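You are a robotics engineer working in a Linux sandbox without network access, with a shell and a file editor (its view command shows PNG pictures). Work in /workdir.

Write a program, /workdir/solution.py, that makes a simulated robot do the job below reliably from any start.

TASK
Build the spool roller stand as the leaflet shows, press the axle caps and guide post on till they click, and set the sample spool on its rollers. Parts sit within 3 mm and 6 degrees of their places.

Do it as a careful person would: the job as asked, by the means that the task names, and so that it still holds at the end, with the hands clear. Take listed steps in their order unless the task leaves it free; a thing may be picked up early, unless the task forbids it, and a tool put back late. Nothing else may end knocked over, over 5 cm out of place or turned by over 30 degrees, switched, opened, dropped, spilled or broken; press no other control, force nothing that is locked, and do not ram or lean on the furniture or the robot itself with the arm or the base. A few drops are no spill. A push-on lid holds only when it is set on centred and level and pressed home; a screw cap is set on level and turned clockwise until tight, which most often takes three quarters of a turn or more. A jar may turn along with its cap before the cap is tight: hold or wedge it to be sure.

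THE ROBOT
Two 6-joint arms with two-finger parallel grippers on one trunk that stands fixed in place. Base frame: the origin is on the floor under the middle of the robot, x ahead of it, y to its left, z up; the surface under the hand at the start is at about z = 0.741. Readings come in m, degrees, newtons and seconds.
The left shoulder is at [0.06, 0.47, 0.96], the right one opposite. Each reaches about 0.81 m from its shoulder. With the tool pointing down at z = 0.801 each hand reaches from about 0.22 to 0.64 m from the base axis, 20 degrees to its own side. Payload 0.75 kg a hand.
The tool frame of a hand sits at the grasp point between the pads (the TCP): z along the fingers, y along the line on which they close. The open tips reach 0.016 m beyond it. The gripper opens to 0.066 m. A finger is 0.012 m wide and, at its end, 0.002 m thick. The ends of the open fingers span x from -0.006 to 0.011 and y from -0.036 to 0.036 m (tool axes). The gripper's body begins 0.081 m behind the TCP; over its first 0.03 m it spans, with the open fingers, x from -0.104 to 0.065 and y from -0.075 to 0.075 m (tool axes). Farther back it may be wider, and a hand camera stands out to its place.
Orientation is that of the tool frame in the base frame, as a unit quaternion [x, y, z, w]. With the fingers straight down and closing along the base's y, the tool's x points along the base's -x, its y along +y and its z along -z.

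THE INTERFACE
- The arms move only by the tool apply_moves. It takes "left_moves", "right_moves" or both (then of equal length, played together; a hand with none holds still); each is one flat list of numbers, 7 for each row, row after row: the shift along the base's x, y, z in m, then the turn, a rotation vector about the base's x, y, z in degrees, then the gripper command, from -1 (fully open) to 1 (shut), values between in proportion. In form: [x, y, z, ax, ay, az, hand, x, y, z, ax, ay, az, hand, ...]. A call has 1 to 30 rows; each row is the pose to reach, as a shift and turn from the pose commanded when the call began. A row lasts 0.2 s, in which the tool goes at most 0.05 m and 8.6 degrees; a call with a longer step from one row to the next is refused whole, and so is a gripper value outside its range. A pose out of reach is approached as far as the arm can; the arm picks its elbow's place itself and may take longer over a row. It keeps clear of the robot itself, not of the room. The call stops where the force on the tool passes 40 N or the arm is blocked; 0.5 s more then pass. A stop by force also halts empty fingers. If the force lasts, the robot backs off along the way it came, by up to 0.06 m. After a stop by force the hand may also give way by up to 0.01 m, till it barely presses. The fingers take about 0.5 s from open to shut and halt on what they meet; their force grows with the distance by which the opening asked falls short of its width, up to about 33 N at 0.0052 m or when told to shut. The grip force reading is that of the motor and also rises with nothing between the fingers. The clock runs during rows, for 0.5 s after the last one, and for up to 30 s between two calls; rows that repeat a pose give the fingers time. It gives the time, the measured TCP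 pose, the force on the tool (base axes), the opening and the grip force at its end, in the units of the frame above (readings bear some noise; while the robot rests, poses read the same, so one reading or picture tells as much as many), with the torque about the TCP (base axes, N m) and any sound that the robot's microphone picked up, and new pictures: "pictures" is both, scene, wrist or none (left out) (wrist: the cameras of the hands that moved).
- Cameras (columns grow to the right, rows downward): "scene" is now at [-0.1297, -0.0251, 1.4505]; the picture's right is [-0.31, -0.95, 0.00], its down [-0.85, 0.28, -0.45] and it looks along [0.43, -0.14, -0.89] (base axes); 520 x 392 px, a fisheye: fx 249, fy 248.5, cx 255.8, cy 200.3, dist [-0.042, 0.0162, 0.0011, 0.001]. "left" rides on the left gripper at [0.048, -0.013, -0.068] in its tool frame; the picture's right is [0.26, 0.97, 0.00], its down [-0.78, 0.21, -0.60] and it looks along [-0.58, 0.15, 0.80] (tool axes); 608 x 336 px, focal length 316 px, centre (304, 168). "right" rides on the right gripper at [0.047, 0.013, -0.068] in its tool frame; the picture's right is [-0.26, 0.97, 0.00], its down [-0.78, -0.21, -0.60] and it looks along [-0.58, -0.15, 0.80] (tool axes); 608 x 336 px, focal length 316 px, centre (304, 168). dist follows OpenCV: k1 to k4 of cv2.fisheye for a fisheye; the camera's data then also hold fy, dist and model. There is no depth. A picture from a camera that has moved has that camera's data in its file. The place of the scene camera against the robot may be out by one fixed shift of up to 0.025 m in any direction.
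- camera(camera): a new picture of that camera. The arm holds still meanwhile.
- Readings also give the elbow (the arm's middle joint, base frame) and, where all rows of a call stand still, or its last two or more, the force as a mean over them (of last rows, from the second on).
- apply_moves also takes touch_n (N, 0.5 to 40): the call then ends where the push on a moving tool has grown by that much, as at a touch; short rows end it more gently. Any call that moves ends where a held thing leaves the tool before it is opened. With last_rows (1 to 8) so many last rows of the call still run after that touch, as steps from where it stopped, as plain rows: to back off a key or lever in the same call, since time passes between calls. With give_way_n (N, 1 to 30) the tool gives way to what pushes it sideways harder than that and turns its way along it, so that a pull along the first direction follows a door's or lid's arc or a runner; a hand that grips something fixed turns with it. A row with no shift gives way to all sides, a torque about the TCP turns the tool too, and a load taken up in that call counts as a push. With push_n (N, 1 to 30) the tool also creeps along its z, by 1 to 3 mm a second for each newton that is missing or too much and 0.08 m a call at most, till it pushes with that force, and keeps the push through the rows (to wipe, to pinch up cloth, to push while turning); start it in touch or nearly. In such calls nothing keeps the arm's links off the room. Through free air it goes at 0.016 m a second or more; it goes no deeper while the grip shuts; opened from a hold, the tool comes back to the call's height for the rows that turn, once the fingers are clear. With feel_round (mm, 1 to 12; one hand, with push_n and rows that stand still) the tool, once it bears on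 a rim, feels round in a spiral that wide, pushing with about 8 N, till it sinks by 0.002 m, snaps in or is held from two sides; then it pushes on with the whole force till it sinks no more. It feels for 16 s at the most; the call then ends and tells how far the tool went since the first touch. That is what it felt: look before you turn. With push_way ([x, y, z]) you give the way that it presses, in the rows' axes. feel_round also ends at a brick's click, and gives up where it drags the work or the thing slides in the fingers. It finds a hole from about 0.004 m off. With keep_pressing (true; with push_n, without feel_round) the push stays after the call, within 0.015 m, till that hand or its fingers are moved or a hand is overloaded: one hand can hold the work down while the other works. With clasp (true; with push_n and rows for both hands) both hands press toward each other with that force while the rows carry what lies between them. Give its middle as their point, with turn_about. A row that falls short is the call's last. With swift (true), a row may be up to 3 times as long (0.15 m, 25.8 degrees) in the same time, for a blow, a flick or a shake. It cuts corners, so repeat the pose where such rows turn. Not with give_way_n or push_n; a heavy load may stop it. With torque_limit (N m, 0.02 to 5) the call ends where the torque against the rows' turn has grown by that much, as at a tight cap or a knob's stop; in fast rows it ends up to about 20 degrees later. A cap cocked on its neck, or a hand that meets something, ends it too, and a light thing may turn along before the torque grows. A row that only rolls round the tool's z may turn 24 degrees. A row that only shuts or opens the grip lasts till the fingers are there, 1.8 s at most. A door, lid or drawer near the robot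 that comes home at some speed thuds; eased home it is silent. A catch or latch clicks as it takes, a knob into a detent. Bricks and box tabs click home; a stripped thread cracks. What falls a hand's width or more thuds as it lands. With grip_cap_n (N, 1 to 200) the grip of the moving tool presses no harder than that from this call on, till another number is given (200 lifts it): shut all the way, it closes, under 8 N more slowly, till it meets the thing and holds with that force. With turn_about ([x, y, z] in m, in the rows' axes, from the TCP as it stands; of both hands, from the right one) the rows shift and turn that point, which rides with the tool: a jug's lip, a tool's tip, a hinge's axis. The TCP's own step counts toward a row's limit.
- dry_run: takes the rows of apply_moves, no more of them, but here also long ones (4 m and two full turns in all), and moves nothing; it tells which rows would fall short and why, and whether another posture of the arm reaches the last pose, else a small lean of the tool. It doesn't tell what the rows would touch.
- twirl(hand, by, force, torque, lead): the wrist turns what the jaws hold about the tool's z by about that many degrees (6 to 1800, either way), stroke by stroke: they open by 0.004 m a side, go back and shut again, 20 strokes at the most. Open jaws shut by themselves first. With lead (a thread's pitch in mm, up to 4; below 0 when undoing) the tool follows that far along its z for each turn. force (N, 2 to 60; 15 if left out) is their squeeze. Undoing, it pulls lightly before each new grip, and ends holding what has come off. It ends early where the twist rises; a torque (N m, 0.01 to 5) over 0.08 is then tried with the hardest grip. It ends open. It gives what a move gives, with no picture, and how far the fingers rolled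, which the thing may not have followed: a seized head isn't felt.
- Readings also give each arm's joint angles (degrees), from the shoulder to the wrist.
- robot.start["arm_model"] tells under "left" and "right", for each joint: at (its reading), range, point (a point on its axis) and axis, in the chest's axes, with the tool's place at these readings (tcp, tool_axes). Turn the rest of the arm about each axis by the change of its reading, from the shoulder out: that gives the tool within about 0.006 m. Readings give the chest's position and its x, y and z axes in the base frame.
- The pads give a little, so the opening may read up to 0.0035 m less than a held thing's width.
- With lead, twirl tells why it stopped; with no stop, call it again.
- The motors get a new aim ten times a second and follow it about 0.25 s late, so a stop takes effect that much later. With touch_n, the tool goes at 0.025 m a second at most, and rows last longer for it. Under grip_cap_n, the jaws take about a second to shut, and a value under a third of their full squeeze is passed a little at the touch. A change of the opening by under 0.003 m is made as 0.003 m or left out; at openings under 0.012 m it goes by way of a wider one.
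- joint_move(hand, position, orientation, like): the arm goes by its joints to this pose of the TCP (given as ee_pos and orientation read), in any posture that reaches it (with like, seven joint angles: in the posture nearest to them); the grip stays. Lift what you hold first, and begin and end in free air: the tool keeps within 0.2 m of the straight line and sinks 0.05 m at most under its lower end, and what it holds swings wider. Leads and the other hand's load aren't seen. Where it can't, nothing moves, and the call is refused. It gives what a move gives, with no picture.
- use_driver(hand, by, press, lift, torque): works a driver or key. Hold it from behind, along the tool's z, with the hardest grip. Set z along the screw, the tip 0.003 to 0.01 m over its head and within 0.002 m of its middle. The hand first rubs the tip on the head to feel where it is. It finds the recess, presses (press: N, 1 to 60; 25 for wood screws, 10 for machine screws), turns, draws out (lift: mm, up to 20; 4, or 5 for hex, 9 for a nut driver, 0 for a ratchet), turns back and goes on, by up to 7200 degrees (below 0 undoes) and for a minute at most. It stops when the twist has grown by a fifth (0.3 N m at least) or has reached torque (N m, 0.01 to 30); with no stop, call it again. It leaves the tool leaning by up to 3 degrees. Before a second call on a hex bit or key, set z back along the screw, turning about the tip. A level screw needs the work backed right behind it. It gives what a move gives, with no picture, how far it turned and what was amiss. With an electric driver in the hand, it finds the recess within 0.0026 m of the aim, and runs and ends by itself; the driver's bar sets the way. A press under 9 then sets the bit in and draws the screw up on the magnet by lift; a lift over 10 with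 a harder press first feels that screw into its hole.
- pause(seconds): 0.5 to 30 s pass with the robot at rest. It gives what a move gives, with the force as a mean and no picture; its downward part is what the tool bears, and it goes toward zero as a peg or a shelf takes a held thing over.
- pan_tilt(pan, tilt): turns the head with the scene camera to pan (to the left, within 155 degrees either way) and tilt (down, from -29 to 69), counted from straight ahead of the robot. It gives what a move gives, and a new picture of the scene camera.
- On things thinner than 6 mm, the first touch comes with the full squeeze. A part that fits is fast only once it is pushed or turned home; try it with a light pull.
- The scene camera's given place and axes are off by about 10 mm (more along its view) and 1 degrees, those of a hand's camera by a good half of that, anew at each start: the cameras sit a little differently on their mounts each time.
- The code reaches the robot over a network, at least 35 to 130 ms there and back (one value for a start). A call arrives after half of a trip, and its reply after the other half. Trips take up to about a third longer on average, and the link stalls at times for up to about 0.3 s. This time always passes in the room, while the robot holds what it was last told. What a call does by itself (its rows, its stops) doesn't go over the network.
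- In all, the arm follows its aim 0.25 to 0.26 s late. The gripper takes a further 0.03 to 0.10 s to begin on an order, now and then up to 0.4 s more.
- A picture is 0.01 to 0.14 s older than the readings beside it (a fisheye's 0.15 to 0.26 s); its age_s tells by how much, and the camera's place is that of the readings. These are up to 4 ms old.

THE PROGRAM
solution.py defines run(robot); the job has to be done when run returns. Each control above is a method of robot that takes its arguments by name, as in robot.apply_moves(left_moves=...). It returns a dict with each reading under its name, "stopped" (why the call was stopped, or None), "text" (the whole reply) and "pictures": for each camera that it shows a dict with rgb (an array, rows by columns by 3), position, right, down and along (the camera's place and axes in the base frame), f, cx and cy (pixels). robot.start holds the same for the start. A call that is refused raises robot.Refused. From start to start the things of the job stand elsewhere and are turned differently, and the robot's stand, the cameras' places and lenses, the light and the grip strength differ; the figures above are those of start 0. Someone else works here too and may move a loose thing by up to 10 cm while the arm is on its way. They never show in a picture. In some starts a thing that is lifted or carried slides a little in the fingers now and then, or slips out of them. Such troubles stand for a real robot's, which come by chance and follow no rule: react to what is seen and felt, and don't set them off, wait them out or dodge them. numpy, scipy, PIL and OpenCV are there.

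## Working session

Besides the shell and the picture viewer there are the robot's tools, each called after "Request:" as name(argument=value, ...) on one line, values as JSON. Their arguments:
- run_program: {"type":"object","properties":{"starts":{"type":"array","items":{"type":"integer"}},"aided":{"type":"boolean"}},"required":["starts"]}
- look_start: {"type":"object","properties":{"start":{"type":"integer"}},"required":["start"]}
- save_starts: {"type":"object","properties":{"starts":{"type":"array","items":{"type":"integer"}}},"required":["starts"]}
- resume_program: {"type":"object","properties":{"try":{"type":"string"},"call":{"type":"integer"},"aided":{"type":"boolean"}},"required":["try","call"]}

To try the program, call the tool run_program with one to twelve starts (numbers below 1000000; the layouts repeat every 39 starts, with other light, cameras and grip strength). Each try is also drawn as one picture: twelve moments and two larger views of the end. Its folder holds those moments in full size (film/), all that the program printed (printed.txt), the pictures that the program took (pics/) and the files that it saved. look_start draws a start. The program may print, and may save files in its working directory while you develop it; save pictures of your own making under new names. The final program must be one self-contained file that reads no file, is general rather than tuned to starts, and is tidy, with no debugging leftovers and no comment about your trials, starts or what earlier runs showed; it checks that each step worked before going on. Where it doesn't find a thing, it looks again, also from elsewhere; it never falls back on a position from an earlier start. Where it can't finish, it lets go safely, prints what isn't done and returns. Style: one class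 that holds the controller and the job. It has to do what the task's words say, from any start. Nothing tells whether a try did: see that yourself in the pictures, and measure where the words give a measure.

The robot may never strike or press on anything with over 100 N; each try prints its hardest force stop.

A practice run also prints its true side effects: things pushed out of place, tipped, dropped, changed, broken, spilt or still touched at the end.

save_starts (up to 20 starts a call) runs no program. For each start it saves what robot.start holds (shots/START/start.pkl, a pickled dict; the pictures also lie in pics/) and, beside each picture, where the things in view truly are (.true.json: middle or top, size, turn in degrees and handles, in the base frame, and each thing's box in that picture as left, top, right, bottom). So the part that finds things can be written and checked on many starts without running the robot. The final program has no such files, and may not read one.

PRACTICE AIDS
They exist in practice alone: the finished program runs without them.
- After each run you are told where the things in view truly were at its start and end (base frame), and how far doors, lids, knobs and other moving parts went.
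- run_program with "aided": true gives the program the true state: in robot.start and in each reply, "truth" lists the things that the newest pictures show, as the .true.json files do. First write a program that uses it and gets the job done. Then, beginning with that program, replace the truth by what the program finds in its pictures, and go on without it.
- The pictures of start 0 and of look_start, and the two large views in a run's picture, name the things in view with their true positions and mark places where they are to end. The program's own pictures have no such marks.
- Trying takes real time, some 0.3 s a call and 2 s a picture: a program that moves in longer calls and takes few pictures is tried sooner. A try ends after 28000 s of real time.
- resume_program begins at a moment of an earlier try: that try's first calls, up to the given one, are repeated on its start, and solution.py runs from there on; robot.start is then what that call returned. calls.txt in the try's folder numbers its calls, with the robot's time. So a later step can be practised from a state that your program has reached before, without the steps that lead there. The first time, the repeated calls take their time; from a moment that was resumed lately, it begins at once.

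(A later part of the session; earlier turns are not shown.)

```bash
cd /workdir; cat > /tmp/e.py <<'E'
exec(open('/workdir/tools/ed.py').read())
sub("TRUNK = make_shape(20, unseen=[box(-100, 178, -600, 600, 800, 870)])",
"""TRUNK = make_shape(10, unseen=[box(-100, 202, -600, 600, 790, 858),
                               *(prism(2, 858, 1000, polygon(70, 8) + (60, y)) for y in (470, -470))])""")
sub("""    grips=pinches((-1.5, 0, 0), Y, 19.5, range(-45, 46, 10), 3) + tilts((0, 0, -1.5), Y, 19.5))""",
"""    grips=pinches((-1.5, 0, 0), Y, 19.5, range(-45, 46, 10), 3) + tilts((0, 0, -1.5), Y, 19.5)
    + pinches((0, 0, 0), X, 14, range(-50, 51, 20), 3, cost=1))""")
sub("""           for grip in pinches((49, 0, 0), X, 14, [lean], -4.7, cost=0.9 - 0.03 * abs(lean), spare=7)])""",
"""           for grip in pinches((49, 0, 0), X, 14, [lean], -4.7, cost=0.9 - 0.03 * abs(lean), spare=7)]
    + pinches((-15, 0, 0), Y, 8, (45, -45), 0.5, cost=3) + pinches((-43, 0, 0), Y, 8, (40, -40), cost=4))""")
sub("""            and all(is_clear(side, U, grip.opening, bodies, station.table) for U in carried))""",
"""            and all(is_clear(side, U, round(grip.width / MM), bodies, 0, 2 * MM) for U in (tool, *carried)))""")
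sub("""        slack = certainty((8 if thing.kind is AXLE else 2, 2, 2, 4, 4, 4), thing.pose, thing.pose @ pose(-focus))""",
"""        slide, roll = 8 if thing.kind is AXLE else 2, 20 if thing.kind in (AXLE, CAP) else 4
        slack = certainty((slide, 2, 2, roll, 4, 4), thing.pose, thing.pose @ pose(-focus))""")
fn('pressing','''
    def pressing(self, number, base):
        """The best hand and grip for pressing a step's part home, and one of its ratchets if it has any; or None.

        A cap that does not click has pushed its axle back, so the next time the axle is pressed against it.
        """
        presses, ratchets = STEPS[number].presses, STEPS[number].ratchets
        if STEPS[number].kind is CAP and self.parts[number].presses % 2:
            presses, ratchets = STEPS[number - 2].presses, presses
        plans, obstacles = [], sum(self.stand(max(number, self.done) + 1, base), [])
        for (side, other), grip in product((HANDS, HANDS[::-1]), presses):
            plan = choose_touch(side, [grip], base, obstacles, self.table)
            if plan:
                plan.ratchet = choose_touch(other, ratchets, base, obstacles, self.table,
                                            [body for T in plan.way for body in hand_bodies(T, grip.opening)])
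                plan.cost += plan.ratchet.cost if plan.ratchet else 0
                if plan.ratchet or not ratchets:
                    plans.append(plan)
        return min(plans, key=lambda plan: plan.cost, default=None)
''')
fn('press_home','''
    def press_home(self, number, out):
        """Presses a step's part, which stands so far out of its seat, all the way in."""
        step, plan, left = STEPS[number], self.pressing(number, self.base.pose), 0
        self.parts[number].presses += 1
        if not plan:
            raise RuntimeError(f'no hand can press the {step.kind.name} home')
        if step.kind is AXLE:
            left = self.press_axle(plan, out)
        elif plan.ratchet:
            self.press_axle(plan, 3 * MM)
        elif step.kind is CAP:
            self.press_cap(plan)
        else:
            self.press_down(step, plan, out)
        self.parts[number].pose[:3, 3] = apply(self.base.pose, step.seat[:3, 3] + step.way * left)
''')
sub("flange_vices(y, -58.5, 0), [4 + row, 6 + row])","flange_vices(y, -58.5, 0), [4 + row])")
sub("""            if (1.2 if STEPS[number].kind is AXLE else 2) * MM < out < np.inf:""","""            if 2 * MM < out < np.inf:""")
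sub('''        """Presses those of these steps' parts home again that have worked out of their seats."""''','''        """Presses those of these steps' rollers down again that have worked out of their seats."""''')
sub("        if thing.presses or step.kind is SPOOL and thing.on is not self.base:","        if thing.presses or step.kind is not AXLE and thing.on is not self.base:")
sub("                return offset @ step.way\n","                return offset @ step.way + (step.kind is ROLLER) * abs(T[2, 0]) * 36 * MM\n")
sub('''        """Sees how far a step's part stands out of its seat. Infinite if it is not in line with it."""''',
'''        """Sees how far a step's part, or a roller's higher end, stands out of its seat. Infinite if not in line."""''')
fn('pick_station','''
    def way_up(self, thing):
        """The two shifts that free a thing: straight up, unless it lies under the trunk."""
        covered = collide(TRUNK, np.eye(4), thing.kind.shape, pose(LIFT) @ thing.pose, 5 * MM)
        return (Z * 11 * MM, X * 40 * MM) if covered else (LIFT / 8, LIFT * 7 / 8)

    def pick_station(self, thing, *gone):
        return make_station(thing.kind, thing.pose @ thing.kind.alike, sum(self.way_up(thing)), self.table,
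                            self.bodies(thing, *gone) + self.fence, placed(self.group(thing)[1:], thing.pose))
''')
fn('lift','''
    def lift(self, arm, shifts=()):
        for shift in shifts or self.way_up(arm.load):
            self.glide(arm, pose(shift) @ arm.pose, free=False)
        self.check_grip(arm)
''')
sub("            self.lift(arm, known[:3, :3] @ step.way if seated else Z)","            self.lift(arm, [known[:3, :3] @ step.way * length * MM for length in (4, 28) if seated])")
fn('effort','''
    def effort(self, number, base, supply, limit):
        """How awkward a step is on a base at this pose, beyond picking up its part. Exact only below a limit."""
        step, part, seat = STEPS[number], self.parts[number], self.step_station(number, base)
        unpropped = (overhang(self.outline, (base @ step.seat)[:, 3]) / (7 * MM)) ** 2
        plan = choose_grip(seat, limit=limit - unpropped)
        press = self.pressing(number, base) if plan and step.caught else plan
        if press and number == self.done and not part.on:
            beside = self.pick_station(part, self.base)
            beside.obstacles += self.stand(number, base)[0]
            press = choose_grip(beside) and press
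        if not press:
            return np.inf
        relayed = plan.cost + step.kind.regrip
        direct = choose_grip(seat, supply, limit=min(relayed, limit) + supply.least)
        return unpropped + max(direct.cost - supply.least if direct else relayed, press.cost)
''')
sub("""                worst[k] = max(worst[k], grip_costs(supply, self.seat_station(n, T)).min() - supply.least)""",
"""                seat = self.seat_station(n, T)
                worst[k] = max(worst[k], min(grip_costs(supply, seat).min() - supply.least,
                                             grip_costs(seat).min() + seat.kind.regrip))""")
sub('''def make_kind(name, colour, shape, rests, grips=(), alike=turns(X, 1), freedom=None, weight=0.2, holds=()):
    """A kind of thing: how it looks, rests on a table and is gripped, which turns leave it alike or are free."""''',
'''def make_kind(name, colour, shape, rests, grips=(), alike=turns(X, 1), freedom=None, weight=0.2, regrip=12, holds=()):
    """A kind of thing: how it looks, rests on a table and is gripped, which turns leave it alike or are free.

    Regrip is the cost of setting it down on its way, and holds lists what a rack bears.
    """''')
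sub("weight=weight, holds=holds)","weight=weight, regrip=regrip, holds=holds)")
sub("alike=turns(X, 6), freedom=ROUND,\n    grips=pinches((-1.5","alike=turns(X, 6), freedom=ROUND, regrip=2,\n    grips=pinches((-1.5")
sub("alike=turns(Z, 2),","alike=turns(Z, 2), regrip=3,")
fn('softness','')
fsub('tools/feas3.py',"b.fence=[(LEAFLET","b.fence+=[(LEAFLET")
E
python3 /tmp/e.py && ./build.sh && sed -n 1,12p tools/lay.py | cut -c1-200; ls shots | wc -l; ls runs | grep -c start
```

```text
import json,glob,sys
def things(s):
    seen={}
    for f in glob.glob(f'/workdir/shots/{s}/pics/*.true.json'):
        for t in json.load(open(f))['things']:
            seen[(t['name'],tuple(t['centre']))]=t
    return sorted(seen.values(),key=lambda t:t['name'])
if __name__=='__main__':
    for s in map(int,sys.argv[1:]):
        print('---',s)
        for t in things(s):
            print(t['name'],t['centre'],t['size'],t['yaw'],t['tilt'],t['foot_top_z'],{k:v for k,v in t.items() if k not in('name','centre','size','yaw','tilt','foot_top_z','box')} or '')
50
141
```

```bash
cd /workdir; (timeout 560 python3 tools/feas4.py 20 27 4 8 30 37 0 1 2 3 5 6 9 12 13 14 15 16 17 > /tmp/f1.txt 2>&1 &  timeout 560 python3 tools/feas4.py 11 7 10 31 18 19 22 23 24 25 26 28 29 32 33 34 35 36 38 21 > /tmp/f2.txt 2>&1; wait); cat /tmp/f1.txt /tmp/f2.txt | cut -c1-220
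```

```text
20 99s @6 6:inf F18 @7 7:inf F22 AttributeError("'types.SimpleNamespace' object has no attribute 'presses'")
27 23s AttributeError("'types.SimpleNamespace' object has no attribute 'presses'")
4 10s AttributeError("'types.SimpleNamespace' object has no attribute 'presses'")
8 17s AttributeError("'types.SimpleNamespace' object has no attribute 'presses'")
30 21s AttributeError("'types.SimpleNamespace' object has no attribute 'presses'")
37 20s AttributeError("'types.SimpleNamespace' object has no attribute 'presses'")
0 19s AttributeError("'types.SimpleNamespace' object has no attribute 'presses'")
1 26s AttributeError("'types.SimpleNamespace' object has no attribute 'presses'")
2 19s AttributeError("'types.SimpleNamespace' object has no attribute 'presses'")
3 25s AttributeError("'types.SimpleNamespace' object has no attribute 'presses'")
5 9s AttributeError("'types.SimpleNamespace' object has no attribute 'presses'")
6 17s AttributeError("'types.SimpleNamespace' object has no attribute 'presses'")
9 36s AttributeError("'types.SimpleNamespace' object has no attribute 'presses'")
12 24s AttributeError("'types.SimpleNamespace' object has no attribute 'presses'")
13 21s AttributeError("'types.SimpleNamespace' object has no attribute 'presses'")
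14 15s AttributeError("'types.SimpleNamespace' object has no attribute 'presses'")
15 19s AttributeError("'types.SimpleNamespace' object has no attribute 'presses'")
16 22s AttributeError("'types.SimpleNamespace' object has no attribute 'presses'")
17 23s AttributeError("'types.SimpleNamespace' object has no attribute 'presses'")
11 20s AttributeError("'types.SimpleNamespace' object has no attribute 'presses'")
7 16s AttributeError("'types.SimpleNamespace' object has no attribute 'presses'")
10 26s AttributeError("'types.SimpleNamespace' object has no attribute 'presses'")
31 18s AttributeError("'types.SimpleNamespace' object has no attribute 'presses'")
18 22s AttributeError("'types.SimpleNamespace' object has no attribute 'presses'")
19 19s AttributeError("'types.SimpleNamespace' object has no attribute 'presses'")
22 23s AttributeError("'types.SimpleNamespace' object has no attribute 'presses'")
23 28s AttributeError("'types.SimpleNamespace' object has no attribute 'presses'")
24 17s AttributeError("'types.SimpleNamespace' object has no attribute 'presses'")
25 15s AttributeError("'types.SimpleNamespace' object has no attribute 'presses'")
26 20s AttributeError("'types.SimpleNamespace' object has no attribute 'presses'")
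28 18s AttributeError("'types.SimpleNamespace' object has no attribute 'presses'")
29 24s AttributeError("'types.SimpleNamespace' object has no attribute 'presses'")
32 16s AttributeError("'types.SimpleNamespace' object has no attribute 'presses'")
33 20s AttributeError("'types.SimpleNamespace' object has no attribute 'presses'")
34 26s AttributeError("'types.SimpleNamespace' object has no attribute 'presses'")
35 23s AttributeError("'types.SimpleNamespace' object has no attribute 'presses'")
36 21s AttributeError("'types.SimpleNamespace' object has no attribute 'presses'")
38 20s AttributeError("'types.SimpleNamespace' object has no attribute 'presses'")
21 34s @6 P B(.32,.16,-135) 6:3 @7 C B(.32,.16,90) 7:13 AttributeError("'types.SimpleNamespace' object has no attribute 'presses'")
```

```bash
cd /workdir; sed -i 's/t.lost=False; t.number=t.name/t.lost=False; t.number=t.name; t.presses=0/' tools/feas3.py; python3 - <<'E'
exec(open('/workdir/tools/ed.py').read())
fsub('tools/feas4.py',"        if n==6 and","        if n in (8,9): b.parts[n].presses=1; o+=['no2']*(not b.pressing(n,b.base.pose)); b.parts[n].presses=0\n        b.bring_within_reach(b.parts[n],b.step_station(n,b.base.pose))\n        if not choose_grip(b.pick_station(b.parts[n]),b.step_station(n,b.base.pose)): o.append(f'FAIL{n}')\n        if n==6 and")
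E
cat > /tmp/a.py <<'E'
exec(open('/workdir/tools/ofit.py').read())
b=state('102_start20',6); b.fence[0]=(TRUNK,np.eye(4))
for n in (6,7):
    st=b.pick_station(b.parts[n],b.base,*b.parts[:n]); print(st.way_out, st.costs.min(2)[1])
    for k,g in enumerate(AXLE.grips):
        for j in np.flatnonzero(np.isfinite(st.costs[1,k])):
            if k<12: continue
            T=st.poses[j]; tool=T@g.tool
            why=[f'{nm}:{i}/{h}' for nm,U in (('t',tool),('b',tool@BACK_OFF),('c',pose(st.way_out)@tool)) for i,(sh,W) in enumerate(st.obstacles) for h,(hs,HT) in enumerate(hand_bodies(U,g.opening)+[(AXLE.shape,U@inv(g.tool))]*(nm=='c')) if collide(hs,HT,sh,W,.004 if nm=='c' else .002)]
            print(k,j,st.costs[1,k,j].round(1),serves('right',g,T,st),why)
print(len(st.obstacles))
E
python3 /tmp/a.py
```

```text
[0.04 0.   0.01] [ inf 0.28 2.37 0.26 2.14 1.43 1.39  inf  inf 0.73  inf 0.48  inf  inf  inf 0.59  inf  inf  inf 0.47]
15 0 0.6 False ['t:0/0', 't:7/1']
19 0 0.5 False ['c:4/1']
[0.   0.   0.03] [ inf 0.28 2.62 0.13 0.85 0.05 2.3  1.79  inf 0.72  inf 0.48  inf  inf  inf 0.59  inf  inf  inf 0.48]
15 0 0.6 False ['t:0/0']
19 0 0.5 True []
8
```

```bash
cd /workdir; python3 - <<'E'
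exec(open('/workdir/tools/ed.py').read())
sub("    + pinches((-15, 0, 0), Y, 8, (45, -45), 0.5, cost=3) + pinches((-43, 0, 0), Y, 8, (40, -40), cost=4))","    + pinches((-43, 0, 0), Y, 8, (15, 25, 35), 1.5, cost=3))")
E
./build.sh; sed -i 's/if k<12: continue/if k<12: continue/' /tmp/a.py; python3 /tmp/a.py;  (timeout 560 python3 tools/feas4.py 20 27 4 8 30 37 0 1 2 3 5 6 9 12 13 14 15 16 17 > /tmp/f1.txt 2>&1 &  timeout 560 python3 tools/feas4.py 11 7 10 31 18 19 22 23 24 25 26 28 29 32 33 34 35 36 38 21 > /tmp/f2.txt 2>&1; wait); cat /tmp/f1.txt /tmp/f2.txt | cut -c1-220
```

```text
[0.04 0.   0.01] [ inf 0.28 2.37 0.26 2.14 1.43 1.39  inf  inf 0.73  inf 0.48  inf  inf  inf  inf  inf  inf]
[0.   0.   0.03] [ inf 0.28 2.62 0.13 0.85 0.05 2.3  1.79  inf 0.72  inf 0.48  inf  inf 1.69 1.7   inf  inf]
14 0 1.7 False ['t:0/0', 't:1/1', 't:6/1', 'b:1/1', 'b:6/0', 'b:6/1', 'c:1/1', 'c:6/1']
15 0 1.7 False ['t:0/0', 't:1/1', 't:6/1', 'b:1/1', 'b:6/0', 'b:6/1', 'c:1/1', 'c:6/1']
8
20 31s @6 FAIL6 6:inf F18 @7 FAIL7 7:inf F22 no2 no2
27 65s P B(.36,.00,-120) @6 P B(.40,.00,-90) 6:3 F22 7:3 C @9 FAIL9 9:inf
4 30s P B(.32,-.02,-90) 6:4 @7 P B(.40,.04,-90) 7:inf C2 no2 C
8 22s B(.32,-.02,-105) C2
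30 31s B(.40,.06,-90) 6:3 F22 C2 C2
37 40s P B(.40,.06,-90) 6:3 F22 @7 B(.40,.04,-90) @9 FAIL9 9:inf
0 28s P B(.40,.06,-90) 6:3 F22
1 31s B(.40,.04,-90) 6:3 F22
2 27s B(.40,.02,-90) 6:3 F22
3 38s C P B(.36,.00,-120) 6:3
5 15s B(.44,.06,-90) 6:6 F20 7:3 10:5
6 26s P B(.40,.04,-90) 6:3 F22
9 74s P B(.48,-.08,60) 2:5 @3 C B(.38,-.08,-105) 6:5 @10 P B(.44,-.18,-105)
12 55s P B(.34,.00,-120) @6 B(.38,.00,-105) 6:4 7:3
13 28s P B(.34,.00,-120)
11 24s B(.36,-.04,-90) 7:3 C2 C
7 23s B(.44,-.01,-65) B(.34,.00,-120) C
10 31s B(.34,.02,-120)
31 21s B(.34,-.02,-120) 6:3 C
18 43s B(.42,-.06,15) @6 B(.40,-.02,-90) 6:3 F22 7:4 @10 P B(.46,-.16,-90)
19 25s C B(.40,.06,-90) 6:4 F22
22 32s B(.40,.00,-90) 0:3 6:3 F22 7:3
23 34s P B(.40,.00,-90) 0:3 6:3 F22 7:3
24 22s P B(.40,.02,-78) B(.40,.02,-90) 6:3 F22
25 26s C P B(.36,.00,-131) B(.36,.00,-120) 6:3
26 36s C B(.36,.02,-120) 6:3 @10 B(.40,-.10,-120)
28 27s B(.40,.02,-90) 6:3 F22
29 32s P B(.40,.02,-90) 6:3 F22
32 24s B(.40,.04,-90) 6:3 F22
33 24s B(.40,.04,-105) 7:4
34 32s C B(.40,.02,-90) 6:3 F22
35 32s B(.40,.04,-105) 7:4
36 29s P B(.40,.06,-90) 6:3 F22 10:3
38 29s C B(.40,.06,-90) 6:3 F22
```

```bash
cd /workdir; python3 - <<'E'
exec(open('/workdir/tools/ed.py').read())
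sub("Y, 8, (15, 25, 35), 1.5, cost=3))","Y, 8, (-20, -30, -40), 1.5, cost=3))")
E
./build.sh; python3 /tmp/a.py; cat > /tmp/b.py <<'E'
__name__='x'; exec(open('/workdir/tools/feas3.py').read())
for s in range(39):
    b=builder(s); n=sum('cap' in t['name'] for t in truth(s)); br=[t for t in b.things if t.kind is BEARING_RACK][0]
    o=[f"{where(t.pose)}{(apply(inv(br.pose),t.pose[:3,3])[:2]*1000).round()}{'' if choose_grip(b.pick_station(t,*b.parts[:6])) else 'NO'}" for t in b.parts if t.kind is CAP]
    print(s,n,where(br.pose).replace('0.','.'),' '.join(o).replace('0.','.'))
E
python3 /tmp/b.py
```

```text
[0.04 0.   0.01] [ inf 0.28 2.37 0.26 2.14 1.43 1.39  inf  inf 0.73  inf 0.48  inf 0.13  inf 0.27  inf 0.47]
13 0 0.1 False ['t:0/0', 't:7/1']
15 0 0.3 False ['t:0/0']
17 0 0.5 False ['c:4/1']
[0.   0.   0.03] [ inf 0.28 2.62 0.13 0.85 0.05 2.3  1.79  inf 0.72  inf 0.48 1.31 0.13 2.45 0.28  inf 0.48]
12 0 1.3 False ['t:0/0']
13 0 0.1 False ['t:0/0']
14 0 2.5 False ['t:0/0']
15 0 0.3 False ['t:0/0']
17 0 0.5 True []
8
0 1 (.49,.20,-85) (.42,.35,-105)[-157.  -59.] (.30,.15,-127)[  36. -201.]
1 2 (.53,.26,-116) (.34,.33,-120)[  17. -193.] (.34,.24,-92)[  93. -155.]
2 0 (.49,.20,-112) (.33,.34,-67)[ -62. -199.] (.31,.23,-112)[  41. -181.]
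3 1 (.52,.20,-84) (.39,.08,-61)[ 108. -137.] (.30,.29,-68)[-108. -203.]
4 0 (.44,.17,-91) (.25,.06,-48)[ 115. -184.] (.26,.29,-89)[-109. -177.]
5 2 (.55,.25,-84) (.37,.28,-89)[ -48. -181.] (.37,.22,-111)[   4. -183.]
6 2 (.57,.21,-70) (.37,.30,-92)[-147. -159.] (.36,.21,-55)[ -71. -191.]
7 0 (.47,.16,-89) (.27,.23,-57)[ -71. -199.] (.31,.29,-62)[-129. -163.]
8 1 (.43,.14,-96) (.29,.27,-101)[-112. -15.] (.24,.18,-111)[ -16. -194.]
9 2 (.53,.08,-91) (.37,.09,-58)[  -4. -164.] (.39,-.03,-71)[ 11. -144.]
10 0 (.53,.18,-112) (.29,.15,-77)[ 119. -205.] (.39,.33,-125)[ -91. -184.]
11 0 (.44,.14,-77) (.24,.19,-81)[ -97. -185.] (.26,.07,-87)[  32. -194.]
12 0 (.52,.21,-70) (.31,.23,-111)[ -83. -196.] (.34,.10,-66)[  44. -212.]
13 0 (.51,.15,-92) (.30,.22,-55)[ -62. -215.] (.29,.13,-58)[  3. -22.]
14 1 (.52,.31,-70) (.43,.15,-96)[ 12. -133.] (.36,.16,-70)[  86. -195.]
15 2 (.48,.16,-95) (.30,.10,-86)[  77. -174.] (.36,.02,-117)[ 152. -108.]
16 1 (.53,.30,-80) (.36,.28,-59)[  -8. -174.] (.34,.19,-81)[  79. -207.]
17 2 (.53,.33,-99) (.36,.30,-85)[  6. -16.] (.33,.25,-108)[ 11. -18.]
18 2 (.55,.11,-94) (.39,.18,-92)[ -61. -172.] (.38,.11,-111)[   7. -172.]
19 1 (.54,.23,-94) (.34,.07,-105)[ 183. -188.] (.35,.36,-80)[-114. -198.]
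20 2 (.61,-.20,-119) (.48,-.06,-117)[ -6. -182.] (.39,-.17,-156)[  82. -21.]
21 0 (.35,.44,-48) (.26,.26,-40)[  73. -178.] (.14,.40,-21)[-107. -176.]NO
22 0 (.51,.14,-95) (.31,.19,-120)[ -35. -206.] (.32,.11,-58)[  4. -188.]
23 2 (.57,.23,-72) (.39,.31,-80)[-141. -146.] (.34,.09,-128)[  6. -257.]
24 1 (.50,.17,-99) (.35,.29,-92)[-10. -166.] (.32,.24,-88)[ -44. -192.]
25 2 (.53,.15,-97) (.34,.18,-82)[ -13. -193.] (.41,.03,-98)[ 128. -103.]
26 2 (.56,.15,-79) (.35,.14,-109)[ -32. -205.] (.35,.07,-121)[  43. -221.]
27 0 (.44,.29,-77) (.26,.19,-103)[  51. -198.] (.21,.36,-91)[-127. -206.]NO
28 2 (.52,.16,-103) (.35,.20,-102)[  -6. -167.] (.32,.14,-129)[  63. -183.]
29 0 (.53,.33,-97) (.36,.47,-80)[-117. -185.] (.33,.42,-114)[ -61. -211.]
30 0 (.44,.22,-77) (.24,.25,-112)[ -69. -19.] (.25,.15,-74)[  24. -202.]
31 0 (.48,.16,-93) (.26,.06,-81)[ 105. -215.] (.31,.17,-125)[  -7. -173.]
32 2 (.53,.17,-105) (.36,.26,-85)[ -42. -182.] (.33,.12,-131)[ 101. -176.]
33 1 (.55,.28,-94) (.36,.19,-61)[ 107. -179.] (.37,.31,-63)[ -15. -18.]
34 2 (.53,.18,-93) (.37,.07,-70)[ 125. -147.] (.33,.10,-87)[  93. -194.]
35 2 (.51,.27,-71) (.29,.33,-97)[-133. -194.] (.31,.19,-79)[   3. -215.]
36 0 (.55,.23,-74) (.34,.26,-70)[ -83. -192.] (.38,.21,-97)[ -25. -172.]
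37 0 (.46,.25,-93) (.28,.20,-123)[  53. -174.] (.24,.13,-116)[ 125. -215.]
38 0 (.49,.27,-65) (.31,.19,-71)[  -4. -203.] (.36,.11,-91)[  87. -185.]
```

```bash
cd /workdir; python3 - <<'E'
exec(open('/workdir/tools/ed.py').read())
sub("pinches((-43, 0, 0), Y, 8,","pinches((-45, 0, 0), Y, 8,")
fn('make_room','''
    def grip_room(self, thing):
        """The space that a hand needs at a thing, if it is only loose parts that keep all hands from it."""
        station = self.pick_station(thing, *self.loose_parts())
        plan = not choose_grip(self.pick_station(thing)) and choose_grip(station)
        if not plan:
            return []
        tool = plan.poses[0] @ plan.grip.tool
        return [body for T in (tool, tool @ BACK_OFF, pose(station.way_out) @ tool) for body in hand_bodies(T, OPEN)]

    def make_room(self, base, way=()):
        """Puts aside the loose parts that hinder the base on its way to a pose, or the work there."""
        room = self.room(base, way) + self.grip_room(self.parts[self.done])
        for part in self.in_the_way(room):
            if way or part is not self.parts[self.done]:
                self.bring_within_reach(part, self.seat_station(self.parts.index(part), base), room)
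''')
sub("if any(collide(shape, T, part.kind.shape, part.pose, 0) for shape, T in room)]","if any(collide(shape, T, part.kind.shape, part.pose, 4 * MM) for shape, T in room)]")
sub("box(-50, 50, -87, 87, -9, 40)","box(-46, 46, -83, 83, -9, 40)")
sub("""[box(-68, 68, -96, 96, -9, 80), box(-150, -43, -85, 125, 25, 80),
                                   box(43, 180, -55, 95, 25, 80), *(box(43, 170, y - 20, y + 20, 9, 80) for y in (-20, 60))])""",
"""[box(-64, 64, -92, 92, -9, 80), box(-146, -43, -81, 121, 29, 80),
                                   box(43, 176, -51, 91, 29, 80),
                                   *(box(43, 166, y - 16, y + 16, 13, 80) for y in (-20, 60))])""")
sub("self.pick_station(self.parts[number], self.base, *self.parts[:number])","self.pick_station(self.parts[number], self.base, *self.parts[:number], *self.loose_parts())")
sub("            beside = self.pick_station(part, self.base)\n","            beside = self.pick_station(part, self.base, *self.loose_parts())\n")
fsub('tools/feas4.py',"else '')); b.shift(t,T)","else '')+where(T)*(len(sys.argv)<5)); b.shift(t,T)")
E
./build.sh; (timeout 560 python3 tools/feas4.py 20 > /tmp/f1.txt 2>&1 &  timeout 560 python3 tools/feas4.py 37 4 > /tmp/f2.txt 2>&1; wait); cat /tmp/f1.txt /tmp/f2.txt | cut -c1-420
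```

```text
20 128s @6 A4(.42,-.30,-78) FAIL6 6:inf F18 @7 A3(.42,-.30,-78) FAIL7 7:inf F22 no2 no2
37 42s P(.28,.08,120) B(.40,.06,-90) 6:3 F22 @7 B(.40,.04,-90) P(.26,.00,120) no2 C2(.30,.10,-60)
4 29s P(.46,-.08,30) B(.32,-.02,-90) 6:4 @7 P(.30,-.10,60) B(.40,.04,-90) 7:inf C2(.30,.08,-90) no2 C(.30,.28,-30)
```

```bash
cd /workdir; cat > /tmp/a.py <<'E'
exec(open('/workdir/tools/ofit.py').read())
def where(B): return f'({B[0,3]:.2f},{B[1,3]:.2f},{twist(B)[5]/DEG:.0f})'
b=state('102_start20',6); b.fence[0]=(TRUNK,np.eye(4))
fixed=b.bodies(b.base,*b.loose_parts())
spots=free_spots(BASE,b.outline,fixed+b.fence,b.table,0.02,turns(Z,24)); print(len(spots))
for n in 6,7:
  c=np.array([grip_costs(b.seat_station(n,T)).min() for T in spots]); R=[]
  for k in np.argsort(c)[:500]:
    p=choose_grip(b.step_station(n,spots[k]),limit=15)
    if p:
        q=b.pressing(n,spots[k]); R.append((max(p.cost,q.cost if q else 99),where(spots[k]),p.side,round(p.cost,1),q and round(q.cost,1),round((overhang(b.outline,(spots[k]@STEPS[n].seat)[:,3])/.007)**2,1),slideway(b.base.pose,spots[k],fixed) is not None))
  for r in sorted(R)[:6]: print(n,*r[1:])
  print([r[1:] for r in sorted(R) if r[-1]][:2])
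E
python3 /tmp/a.py
```

```text
1534
[]
7 (0.36,-0.20,-75) right 3.4 None 0.3 True
7 (0.36,-0.20,-90) right 1.9 None 1.3 False
7 (0.36,-0.22,-75) right 5.0 None 0.0 True
[('(0.36,-0.20,-75)', 'right', np.float64(3.4), None, 0.3, True), ('(0.36,-0.22,-75)', 'right', np.float64(5.0), None, 0.0, True)]
```

```bash
cd /workdir; cat > /tmp/a.py <<'E'
exec(open('/workdir/tools/ofit.py').read())
def where(B): return f'({B[0,3]:.2f},{B[1,3]:.2f},{twist(B)[5]/DEG:.0f})'
b=state('102_start20',6); b.fence[0]=(TRUNK,np.eye(4))
fixed=b.bodies(b.base,*b.loose_parts())
for t in b.loose_parts(): t.lost=True
spots=free_spots(BASE,b.outline,fixed+b.fence,b.table,0.02,turns(Z,24)); spots=spots[spots[:,1,3]>-.25]; print(len(spots))
for n in 6,7:
  c=np.array([grip_costs(b.seat_station(n,T)).min() for T in spots]); R=[]
  for k in np.flatnonzero(c<25):
    p=choose_grip(b.step_station(n,spots[k]),limit=25)
    if p:
        q=b.pressing(n,spots[k]); R.append((max(p.cost,q.cost if q else 99),where(spots[k]),p.side,float(round(p.cost,1)),q and float(round(q.cost,1)),round((overhang(b.outline,(spots[k]@STEPS[n].seat)[:,3])/.007)**2,1),slideway(b.base.pose,spots[k],fixed) is not None))
  for r in sorted(R)[:9]: print(n,*r[1:])
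  print([r[1:] for r in sorted(R) if r[-1]][:2])
im=np.full((700,600,3),255,np.uint8); P=lambda p:np.int32(np.c_[(0.15-p[:,1])*700,(0.85-p[:,0])*700])
for sh,T in b.bodies(): cv2.polylines(im,[cv2.convexHull(P(apply(T,sh.corners)))],1,(0,0,0))
cv2.polylines(im,[cv2.convexHull(P(b.outline))],1,(0,0,255))
for r in .62,.68: cv2.circle(im,tuple(P(SHOULDER['left'][None])[0].tolist()),int(r*700),(255,0,0))
cv2.imwrite('v/a.png',im[:520])
E
python3 /tmp/a.py
```

```text
206
6 (0.36,-0.20,-30) right 7.6 2.6 0.0 True
6 (0.40,-0.16,-30) right 8.0 2.6 0.0 False
6 (0.42,-0.16,-30) right 8.6 2.9 0.0 False
6 (0.46,-0.08,-30) right 19.4 1.8 11.2 False
6 (0.36,-0.20,-45) right 6.7 None 0.0 True
6 (0.36,-0.20,-60) right 7.5 None 0.0 True
6 (0.36,-0.20,-75) right 5.5 None 0.0 True
6 (0.36,-0.22,-45) right 6.2 None 0.0 True
6 (0.36,-0.22,-60) right 7.7 None 0.0 True
[('(0.36,-0.20,-30)', 'right', 7.6, 2.6, 0.0, True), ('(0.36,-0.20,-45)', 'right', 6.7, None, 0.0, True)]
7 (0.42,-0.14,-30) right 8.1 4.8 0.0 False
7 (0.46,-0.08,-30) right 9.2 2.6 0.0 False
7 (0.36,-0.20,-75) right 3.4 None 0.3 True
7 (0.36,-0.20,-90) right 1.9 None 1.3 False
7 (0.36,-0.22,-75) right 5.0 None 0.0 True
7 (0.40,-0.16,-45) right 6.0 None 0.0 False
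[('(0.36,-0.20,-75)', 'right', 3.4, None, 0.3, True), ('(0.36,-0.22,-75)', 'right', 5.0, None, 0.0, True)]
```

View /workdir/v/a.png

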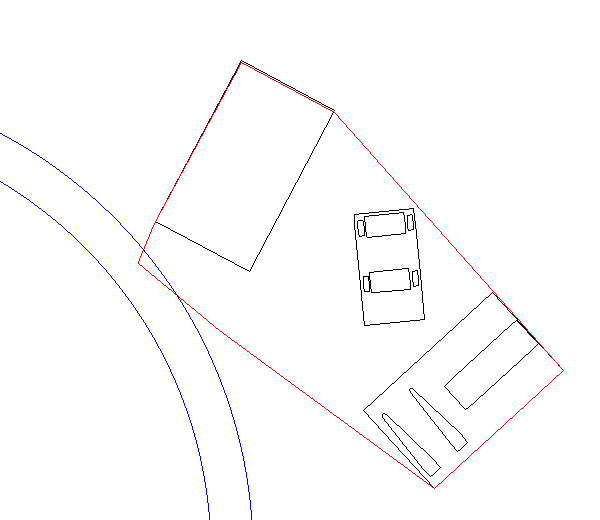

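```bash
cd /workdir; python3 - <<'E'
exec(open('/workdir/tools/ed.py').read())
sub("overhang(self.outline, (base @ step.seat)[:, 3])","overhang(self.outline, apply(base @ step.seat, 0.7 * step.nose))")
sub("way, limit = [], 30","way, limit = [], 70")
E
./build.sh; (timeout 560 python3 tools/feas4.py 20 > /tmp/f1.txt 2>&1 &  timeout 560 python3 tools/feas4.py 9 18 > /tmp/f2.txt 2>&1; wait); cat /tmp/f1.txt /tmp/f2.txt | cut -c1-520; cat tools/ax.py | cut -c1-200 | head -20; python3 tools/ax.py 102_start9 1027 1900 | cut -c1-2500
```

```text
20 134s @6 A4(.42,-.30,-78) FAIL6 6:inf F18 @7 A3(.42,-.30,-78) FAIL7 7:inf F22 no2 no2
9 85s P(.52,-.24,30) B(.48,-.08,60) 2:5 @3 C(.46,-.24,-150) B(.38,-.08,-105) 6:5 @10 P(.42,-.26,30) B(.44,-.18,-105)
18 55s B(.42,-.06,15) @6 B(.40,-.02,-90) 6:3 F22 7:4 @10 P(.46,-.24,30) B(.46,-.16,-90)
# ax.py RUN [lo hi]: compact story of the axle steps
import sys,glob,re
d=sorted(glob.glob(f'/workdir/runs/{sys.argv[1]}*'),key=len)[0]; lo,hi=(int(sys.argv[2]),int(sys.argv[3])) if len(sys.argv)>3 else (0,10**6); o='';F=[];on=len(sys.argv)>3
for l in open(d+'/ev.txt'):
    p=l.split(None,2)
    if len(p)<3 or not p[0].isdigit() or not lo<=int(p[0])<=hi: continue
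    s=p[2].strip()
    if s.startswith('> mount') and len(sys.argv)<4: on=s.split()[2] in '67'
    if not on: continue
    if s.startswith('PRINT dbg feed'): F.append(s.split()[3]); continue
    t=None
    if s.startswith('> seize axle'): t=f'\n{p[0]} S'
    elif s.startswith('> line_up'): t='L'
    elif s.startswith('> press_home'): t=f'P{p[0]}'
    elif s.startswith('> refind'): t='rf'
    elif s.startswith('PRINT seat'): t='s'+re.sub(r'\s+',' ',s[11:]).replace('[ ','[').replace(' ]',']')
    elif s.startswith('PRINT trouble'): t='!'+re.sub(r'the |stopped|\(.* hand\): ','',s[17:])[:28]
    if t:
        if F: o+=f' [{len(F)}x {F[0]}..{F[-1]}]'; F=[]
        o+=' '+t
 
1027 S L [16x 0:95.9..15:89.9] !axle slipped out of fingers rf s6 [89.1 3.2 -4.7] 4.7 
1164 S !fingers missed axle s6 [87.5 0.2 -10.5] 8.4 
1192 S [117x 0:91.0..15:70.5] !row 1 steps farther than a r s6 [68.3 -1. -10.6] 10.9 
1564 S [60x 0:72.0..15:67.4] !row 1 steps farther than a r s6 [64.9 -0.7 -10.4] 10.6 
1796 S
```

```bash
cd /workdir; cat > /tmp/a.py <<'E'
exec(open('/workdir/tools/ofit.py').read())
def where(B): return f'({B[0,3]:.2f},{B[1,3]:.2f},{twist(B)[5]/DEG:.0f})'
b=state('102_start20',6); b.fence[0]=(TRUNK,np.eye(4))
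for x,y,a in (.36,-.2,-30),(.40,-.16,-30),(.42,-.14,-30),(.44,-.12,-30):
  T=pose((x,y,b.table),Z*a*DEG); print([round(b.effort(n,T,b.supply(n),99),1) for n in range(6,12)], overhang(b.outline,apply(T,[-.036,.06,0])))
t=time.time(); w,c=b.best_way([6],60); print(c,w and where(w[-1]),time.time()-t)
E
python3 /tmp/a.py; python3 tools/ev.py 102_start9 1054 1420 '(dbg|TEXT|insp|> rel|width)' | sed 's/^[0-9]* dbg feed //; s/ *$//' | cut -c1-70 | tr '\n' ';' | sed 's/TEXT stopped[^;]*blocked[^;]*/B/g' | cut -c1-3000
```

```text
[np.float64(44.6), inf, np.float64(47.5), np.float64(31.0), np.float64(0.1), np.float64(0.0)] 0.035568179050624406
[np.float64(38.4), inf, np.float64(38.2), np.float64(18.5), np.float64(0.1), np.float64(0.0)] 0.030585150416777066
[inf, np.float64(23.9), np.float64(34.0), np.float64(14.8), np.float64(0.1), np.float64(0.0)] 0.02809362945973479
[inf, inf, np.float64(31.1), np.float64(12.2), np.float64(0.1), np.float64(0.0)] 0.02560212895862283
47.98573407731343 (0.36,-0.20,-30) 14.878310203552246
1068 f269 insp axle .76/235 d [4.6 1 -.9 3.1 -2 1.8] err[8.7 -3.9 -.6];1088 width 32.4 grasp err [-1.6 -.4 -.4 -.5 -.4 .2];0:95.9 [-1.3 -1];1:94.2;1:90.4;0:90.3;2:90.6;4:90.4;5:90.5;0:90.9;2:91;4:90.5 [1.1 2.4];5:90.7;7:90.4;9:90.4;11:90.5;13:90.4;15:89.9;1133 TEXT stopped (right hand): the held thing left the tool; the comm;1135 > release left;1140 > release right;1178 > release right;1210 width 12.9 grasp err [-.6 1.1 -.9 0 .2 -.2];1225 width 32.4 grasp err [.2 1 0 -.4 -.3 -.2];0:91 [1.7 -.4];2:90.9 [1.4 .5];4:91 [1.3 1];6:91.2;8:91.1;9:91.1;11:91.3;13:91.4;15:91.1;17:90.6;17:89.7;17:88.9;1255 B; the comm;10:84.3 [1 1.3];8:85.1;10:84.8;11:85;13:85.2;15:85.1;17:85.2;1273 B; the comm;10:81.8;9:82.7;11:82.6;13:82.7;15:82.8;17:82.5;17:82.5;1290 B; the comm;10:81.2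;11:81.8;13:81.5;15:81.8;17:81.8;1303 B; the comm;10:81;0:81.5;2:81.5;4:81.7;6:81.8;8:81.7;10:81.9;12:82;14:81.4 [-.5 1.8];15:81.1 [.5 1.6];17:81;17:81;1331 B; the comm;10:79.8;11:80.4;13:80.2;15:80.4;17:80.5;1345 B; the comm;10:79.4;11:80.2;13:80.1 [1.1 1.6];15:80.4;17:80.2;17:80.2 [-1.3 -1];1364 B; the comm;10:78.3;10:78.7;12:78.6;14:78.9;16:78.9;17:78.8;1382 B; the comm;10:76.7;10:77.5;12:77.6;14:77.7;16:77.7;17:77.4;1397 B; the comm;10:76.3;11:77.1;13:77.1;15:77;17:77.1;1410 B; the comm;10:75;10:75.6;12:75.5;14:75.6;16:75.5;
```

```bash
cd /workdir; cat > /tmp/a.py <<'E'
exec(open('/workdir/tools/ofit.py').read())
def where(B): return f'({B[0,3]:.2f},{B[1,3]:.2f},{twist(B)[5]/DEG:.0f})'
for k in 0,6,'p6',7,'p7',8:
    b=state('102_start9',k); print(k,where(b.base.pose),[where(t.pose) for t in b.loose_parts()])
b=state('102_start9',6); b.fence[0]=(TRUNK,np.eye(4))
for ns in [6],[6,7]:
  t=time.time(); w,c=b.best_way(ns,60); print(c,w and where(w[-1]),time.time()-t)
fixed=b.bodies(b.base,*b.loose_parts())
spots=free_spots(BASE,b.outline,fixed+b.fence,b.table,0.02,turns(Z,24)); S=[b.supply(6),b.supply(7)]
c=np.array([grip_costs(b.seat_station(6,T)).min() for T in spots]); R=[]
for k in np.flatnonzero(c<5):
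    e=b.effort(6,spots[k],S[0],8)
    if e<8: R.append((round(float(e),1),round(float(b.effort(7,spots[k],S[1],20)),1),where(spots[k]),slideway(b.base.pose,spots[k],fixed) is not None))
print(sorted(R)[:12])
im=np.full((700,600,3),255,np.uint8); P=lambda p:np.int32(np.c_[(0.3-p[:,1])*700,(0.75-p[:,0])*700])
for sh,T in b.bodies(): cv2.polylines(im,[cv2.convexHull(P(apply(T,sh.corners)))],1,(0,0,0))
cv2.polylines(im,[cv2.convexHull(P(b.outline))],1,(0,0,255))
cv2.imwrite('v/a.png',np.hstack([im[:400],cv2.imread('runs/102_start9/film.png')[600:1000,:640]]))
E
python3 /tmp/a.py
```

```text
0 (0.42,-0.06,-120) ['(0.38,0.09,-58)', '(0.54,-0.24,-149)', '(0.44,-0.26,30)']
6 (0.42,-0.06,-121) ['(0.38,0.09,-58)', '(0.54,-0.24,-149)', '(0.44,-0.26,30)']
p6 (0.42,-0.06,-75) ['(0.38,0.09,-58)', '(0.54,-0.24,-149)', '(0.44,-0.26,30)']
7 (0.42,-0.06,-69) ['(0.38,0.09,-58)', '(0.54,-0.24,-149)', '(0.44,-0.26,30)']
p7 (0.41,-0.06,-123) ['(0.38,0.09,-58)', '(0.54,-0.24,-149)', '(0.44,-0.26,30)']
8 (0.41,-0.07,-126) ['(0.38,0.09,-58)', '(0.54,-0.24,-149)', '(0.44,-0.26,30)']
8.222471365074462 (0.38,-0.06,-75) 11.536075115203857
8.66297206752662 (0.40,-0.06,-75) 16.522533655166626
[(5.6, inf, '(0.40,-0.16,-15)', True), (6.1, inf, '(0.40,-0.18,-15)', True), (6.4, inf, '(0.42,-0.16,-15)', True), (7.1, inf, '(0.40,-0.12,0)', True), (7.2, inf, '(0.42,-0.18,-15)', True), (7.4, inf, '(0.42,-0.14,0)', True), (7.9, inf, '(0.40,-0.14,0)', True)]
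```

View /workdir/v/a.png

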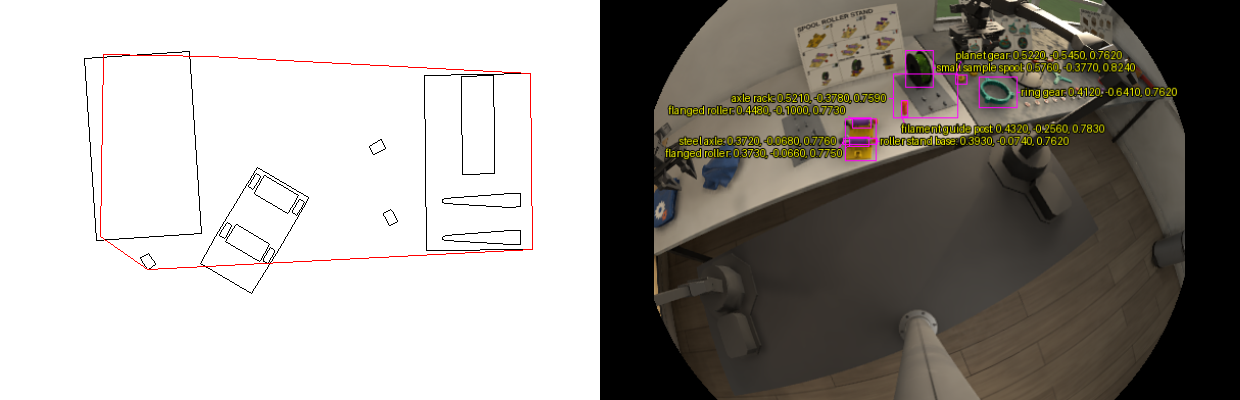

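```bash
cd /workdir; python3 - <<'E'
exec(open('/workdir/tools/ed.py').read())
sub('''def placed(group, T):''','''def bare_table(view, height, outline):
    """The points around an outline that a view shows to lie on the same white top, well away from its edges."""
    grid = np.insert(np.dstack(np.mgrid[0:0.8:5 * MM, -0.8:0.8:5 * MM]), 2, height, axis=2)
    pixels, depths = project(view, grid)
    rgb = cv2.remap(cv2.blur(view.rgb, (5, 5)) * ~view.hidden[..., None], np.float32(pixels), None, cv2.INTER_LINEAR)
    bare = ~grown((rgb.min(2) < 0.7) | (np.ptp(rgb, axis=2) > 0.1) | (depths < 0), 4)
    patches = cv2.connectedComponents(np.uint8(bare))[1][bare]
    beyond = np.array([overhang(outline, point) for point in grid[bare]])
    return grid[bare][np.isin(patches, patches[beyond == 0]) & (beyond < 60 * MM)]


def placed(group, T):''')
sub('''def overhang(outline, point):
    """How far a point lies outside the convex hull of an outline, seen from above."""
    return max(0, -cv2.pointPolygonTest(cv2.convexHull(np.float32(outline[:, :2])), point[:2].tolist(), True))


''','')
sub('''def cast(shape, eye, points):''','''def hull(*clouds):
    """The convex outline of points, seen from above."""
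    return cv2.convexHull(np.float32(np.vstack([points[:, :2] for points in clouds])))[:, 0]


def overhang(outline, point):
    """How far a point lies outside an outline."""
    return max(0, -cv2.pointPolygonTest(outline, point[:2].tolist(), True))


def cast(shape, eye, points):''')
sub("""        self.outline = np.vstack([apply(T, shape.corners) for shape, T in self.bodies()])
""","""        kit = hull(*(apply(T, shape.corners) for shape, T in self.bodies()))
        self.outline = hull(kit, *(bare_table(view, self.table, kit) for view in islice(views[5], 2)))
""")
sub("tee(self.overviews(), 5)","tee(self.overviews(), 6)")
fsub('tools/feas3.py',"np.vstack([apply(T,sh.corners) for sh,T in b.bodies()])","hull(*[apply(T,sh.corners) for sh,T in b.bodies()],apply(behind,[[x,apply(inv(behind),br.pose[:3,3])[1]-.2,0] for x in (-.2,.2)]))")
fsub('tools/hook.py',"    for t in b.things: t.presses = 0\n","    for t in b.things: t.presses = 0\n    b.outline = hull(b.outline); b.fence[0] = TRUNK, np.eye(4)\n")
E
./build.sh; cat > /tmp/a.py <<'E'
exec(open('/workdir/tools/ofit.py').read()); ims=[]
for s in 2,3,4,5,7,9,10,11,20,29,34:
    L=load(f'102_start{s}'); b=Builder(Record(start=L['start'])); unsnap(b,L['states'][0][1]); C={}
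    n0=int([l for l in open(f'runs/102_start{s}/ev.txt') if '> find axle rack' in l][-1].split()[0])
    for F in L['fits']:
        for v in F['views']:
            if v[0]>=n0 and v[2][2,3]>1.08 : C.setdefault(v[0],v)
    P=lambda p:np.int32(np.c_[(0.5-p[:,1])*380,(0.75-p[:,0])*380]); im=np.zeros((240,425,3),np.uint8); pts=[]
    g=np.dstack([.75-np.mgrid[:240,:425][0]/380,.5-np.mgrid[:240,:425][1]/380,np.full((240,425),b.table)])
    for call,side,cam,tool,w in list(C.values())[:2]:
        a=b.arms[side]; a.pose,a.width,a.mount=tool,w,inv(tool)@cam; b.robot=Record(camera=lambda **k:L['calls'][call][2]); v=b.look(a)
        im=np.maximum(im,cv2.remap(np.uint8(np.clip(v.rgb[...,::-1]*200*~v.hidden[...,None],0,255)),np.float32(project(v,g)[0]),None,1)); pts.append(bare_table(v,b.table,b.outline))
    cv2.polylines(im,[P(b.outline)],1,(0,0,255)); cv2.polylines(im,[P(hull(b.outline,*pts))],1,(0,255,0)); cv2.putText(im,str(s),(3,14),0,.5,(0,255,255)); ims.append(im)
ims.append(im*0); cv2.imwrite('v/a.png',np.vstack([np.hstack(ims[i:i+3]) for i in range(0,12,3)]))
E
python3 /tmp/a.py
```

```text
(no output)
```

View /workdir/v/a.png

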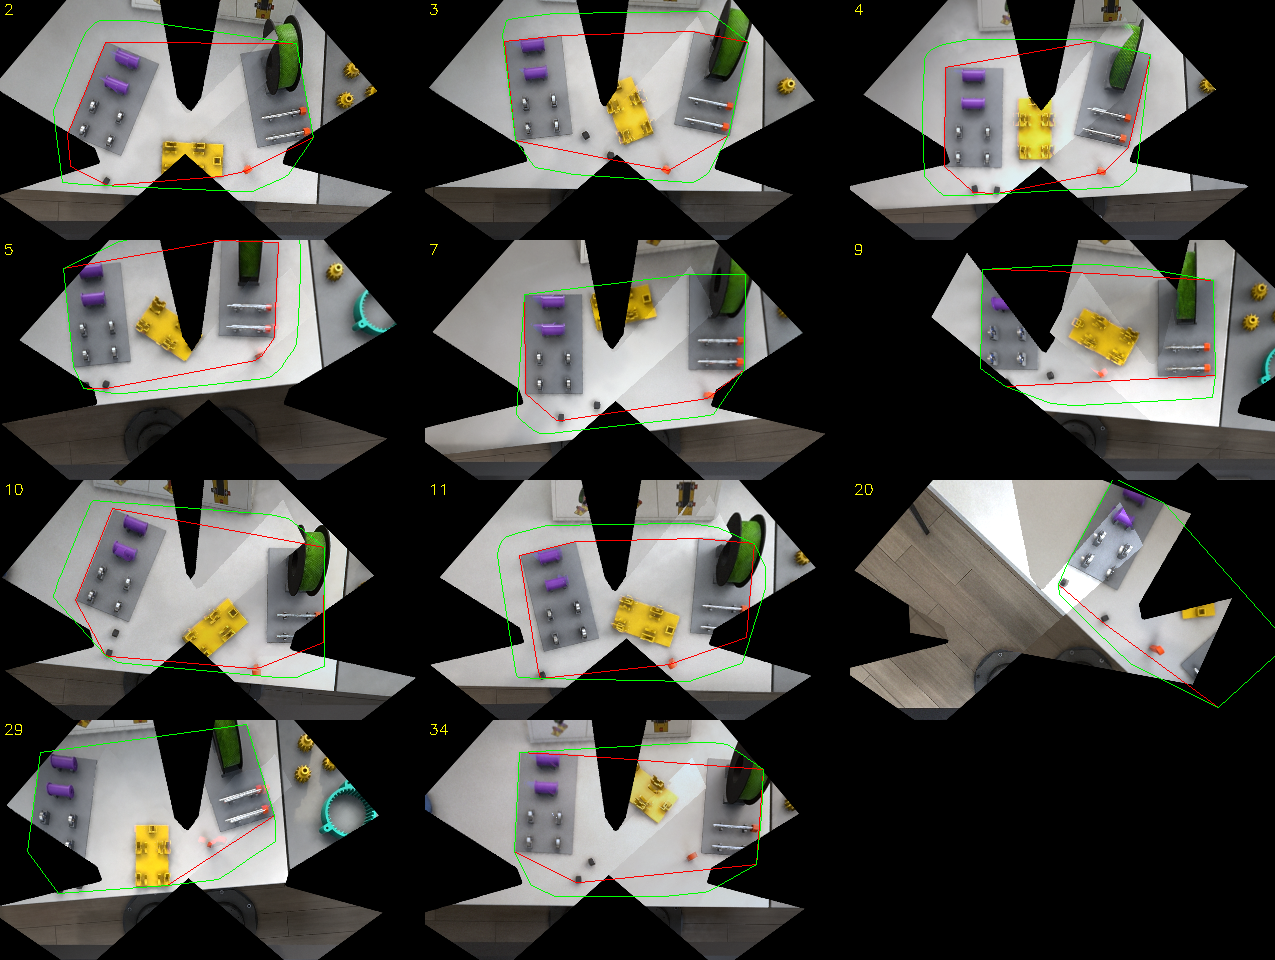

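```bash
cd /workdir; python3 - <<'E'
exec(open('/workdir/tools/ed.py').read())
sub("0.7 * step.nose)) / (7 * MM)) ** 2","0.7 * step.nose)) / (10 * MM)) ** 4")
sub("~grown(1 - inside, 4).T","~grown(1 - inside, 6).T")
sub("        self.send(arm, [beyond, arm.aim])\n","""        path = np.linspace(arm.aim, beyond, 2 + int(row_count(arm.side, arm.aim, beyond) / 1.1))
        self.send(arm, [*path[1:], *path[-2::-1]])
""")
fsub('tools/hook.py',"            try: r = getattr(s.r, n)(**k)\n","            if len(CALLS) > 3300: raise TimeoutError\n            try: r = getattr(s.r, n)(**k)\n")
E
./build.sh; (timeout 300 python3 tools/feas4.py 20 5 0 1 2 > /tmp/f1.txt 2>&1 &  timeout 300 python3 tools/feas4.py 9 18 14 15 16 17 > /tmp/f2.txt 2>&1; wait); cat /tmp/f1.txt /tmp/f2.txt | cut -c1-320; ls tools
```

```text
20 135s @6 A4 FAIL6 6:inf F18 @7 A3 FAIL7 7:inf F22 no2 no2
5 16s B(.40,.06,-105) 2:3 7:3 @10 B(.46,-.02,-60)
0 31s P B(.40,.06,-90) 6:3 F22
1 32s B(.40,.04,-90) 6:3 F22
2 29s B(.40,.02,-90) 6:3 F22
9 60s C P B(.36,-.08,-105) 0:3 @10 B(.40,-.14,-105)
18 41s B(.38,.00,-120) 6:5 @10 B(.40,-.12,-120)
14 23s C P B(.50,.07,-170) B(.40,.04,-90) 6:3 F22
15 28s C B(.40,.02,-90) 6:3 F22
16 26s P B(.40,.04,-105) 7:4
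17 26s P B(.40,.06,-90) 6:3 F22 10:3
an1.py
an2.py
an3.py
an4.py
an5.py
an6.py
ax.py
axe.py
axset.py
axt.py
axv.py
crop.py
dev.py
drv.py
e1.py
e2.py
e3.py
e4.py
ed.py
edge.py
ev.py
exlib.py
fake.py
fd.sh
feas.py
feas2.py
feas3.py
feas4.py
feas5.py
fit_finger.py
fit_parts.py
fitbase.py
fits.py
frc.py
hook.py
lay.py
lay2.py
mini.py
mkviews.py
mock.py
models_dev.py
mont.py
noise.py
noise2.py
ofit.py
ov.sh
pics.py
refit.py
replay.py
rerun.py
resume.py
sagfit.py
st.py
t_detect.py
top.py
tr.py
tru.py
vis0.py
x1.py
x10.py
x10b.py
x11.py
x12.py
x12b.py
x13.py
x13b.py
x14.py
x15.py
x16.py
x17.py
x18.py
x19.py
x2.py
x3.py
x4.py
x5.py
x6.py
x6b.py
x7.py
x7b.py
x8.py
x8b.py
x9.py
x9b.py
xr.py
```

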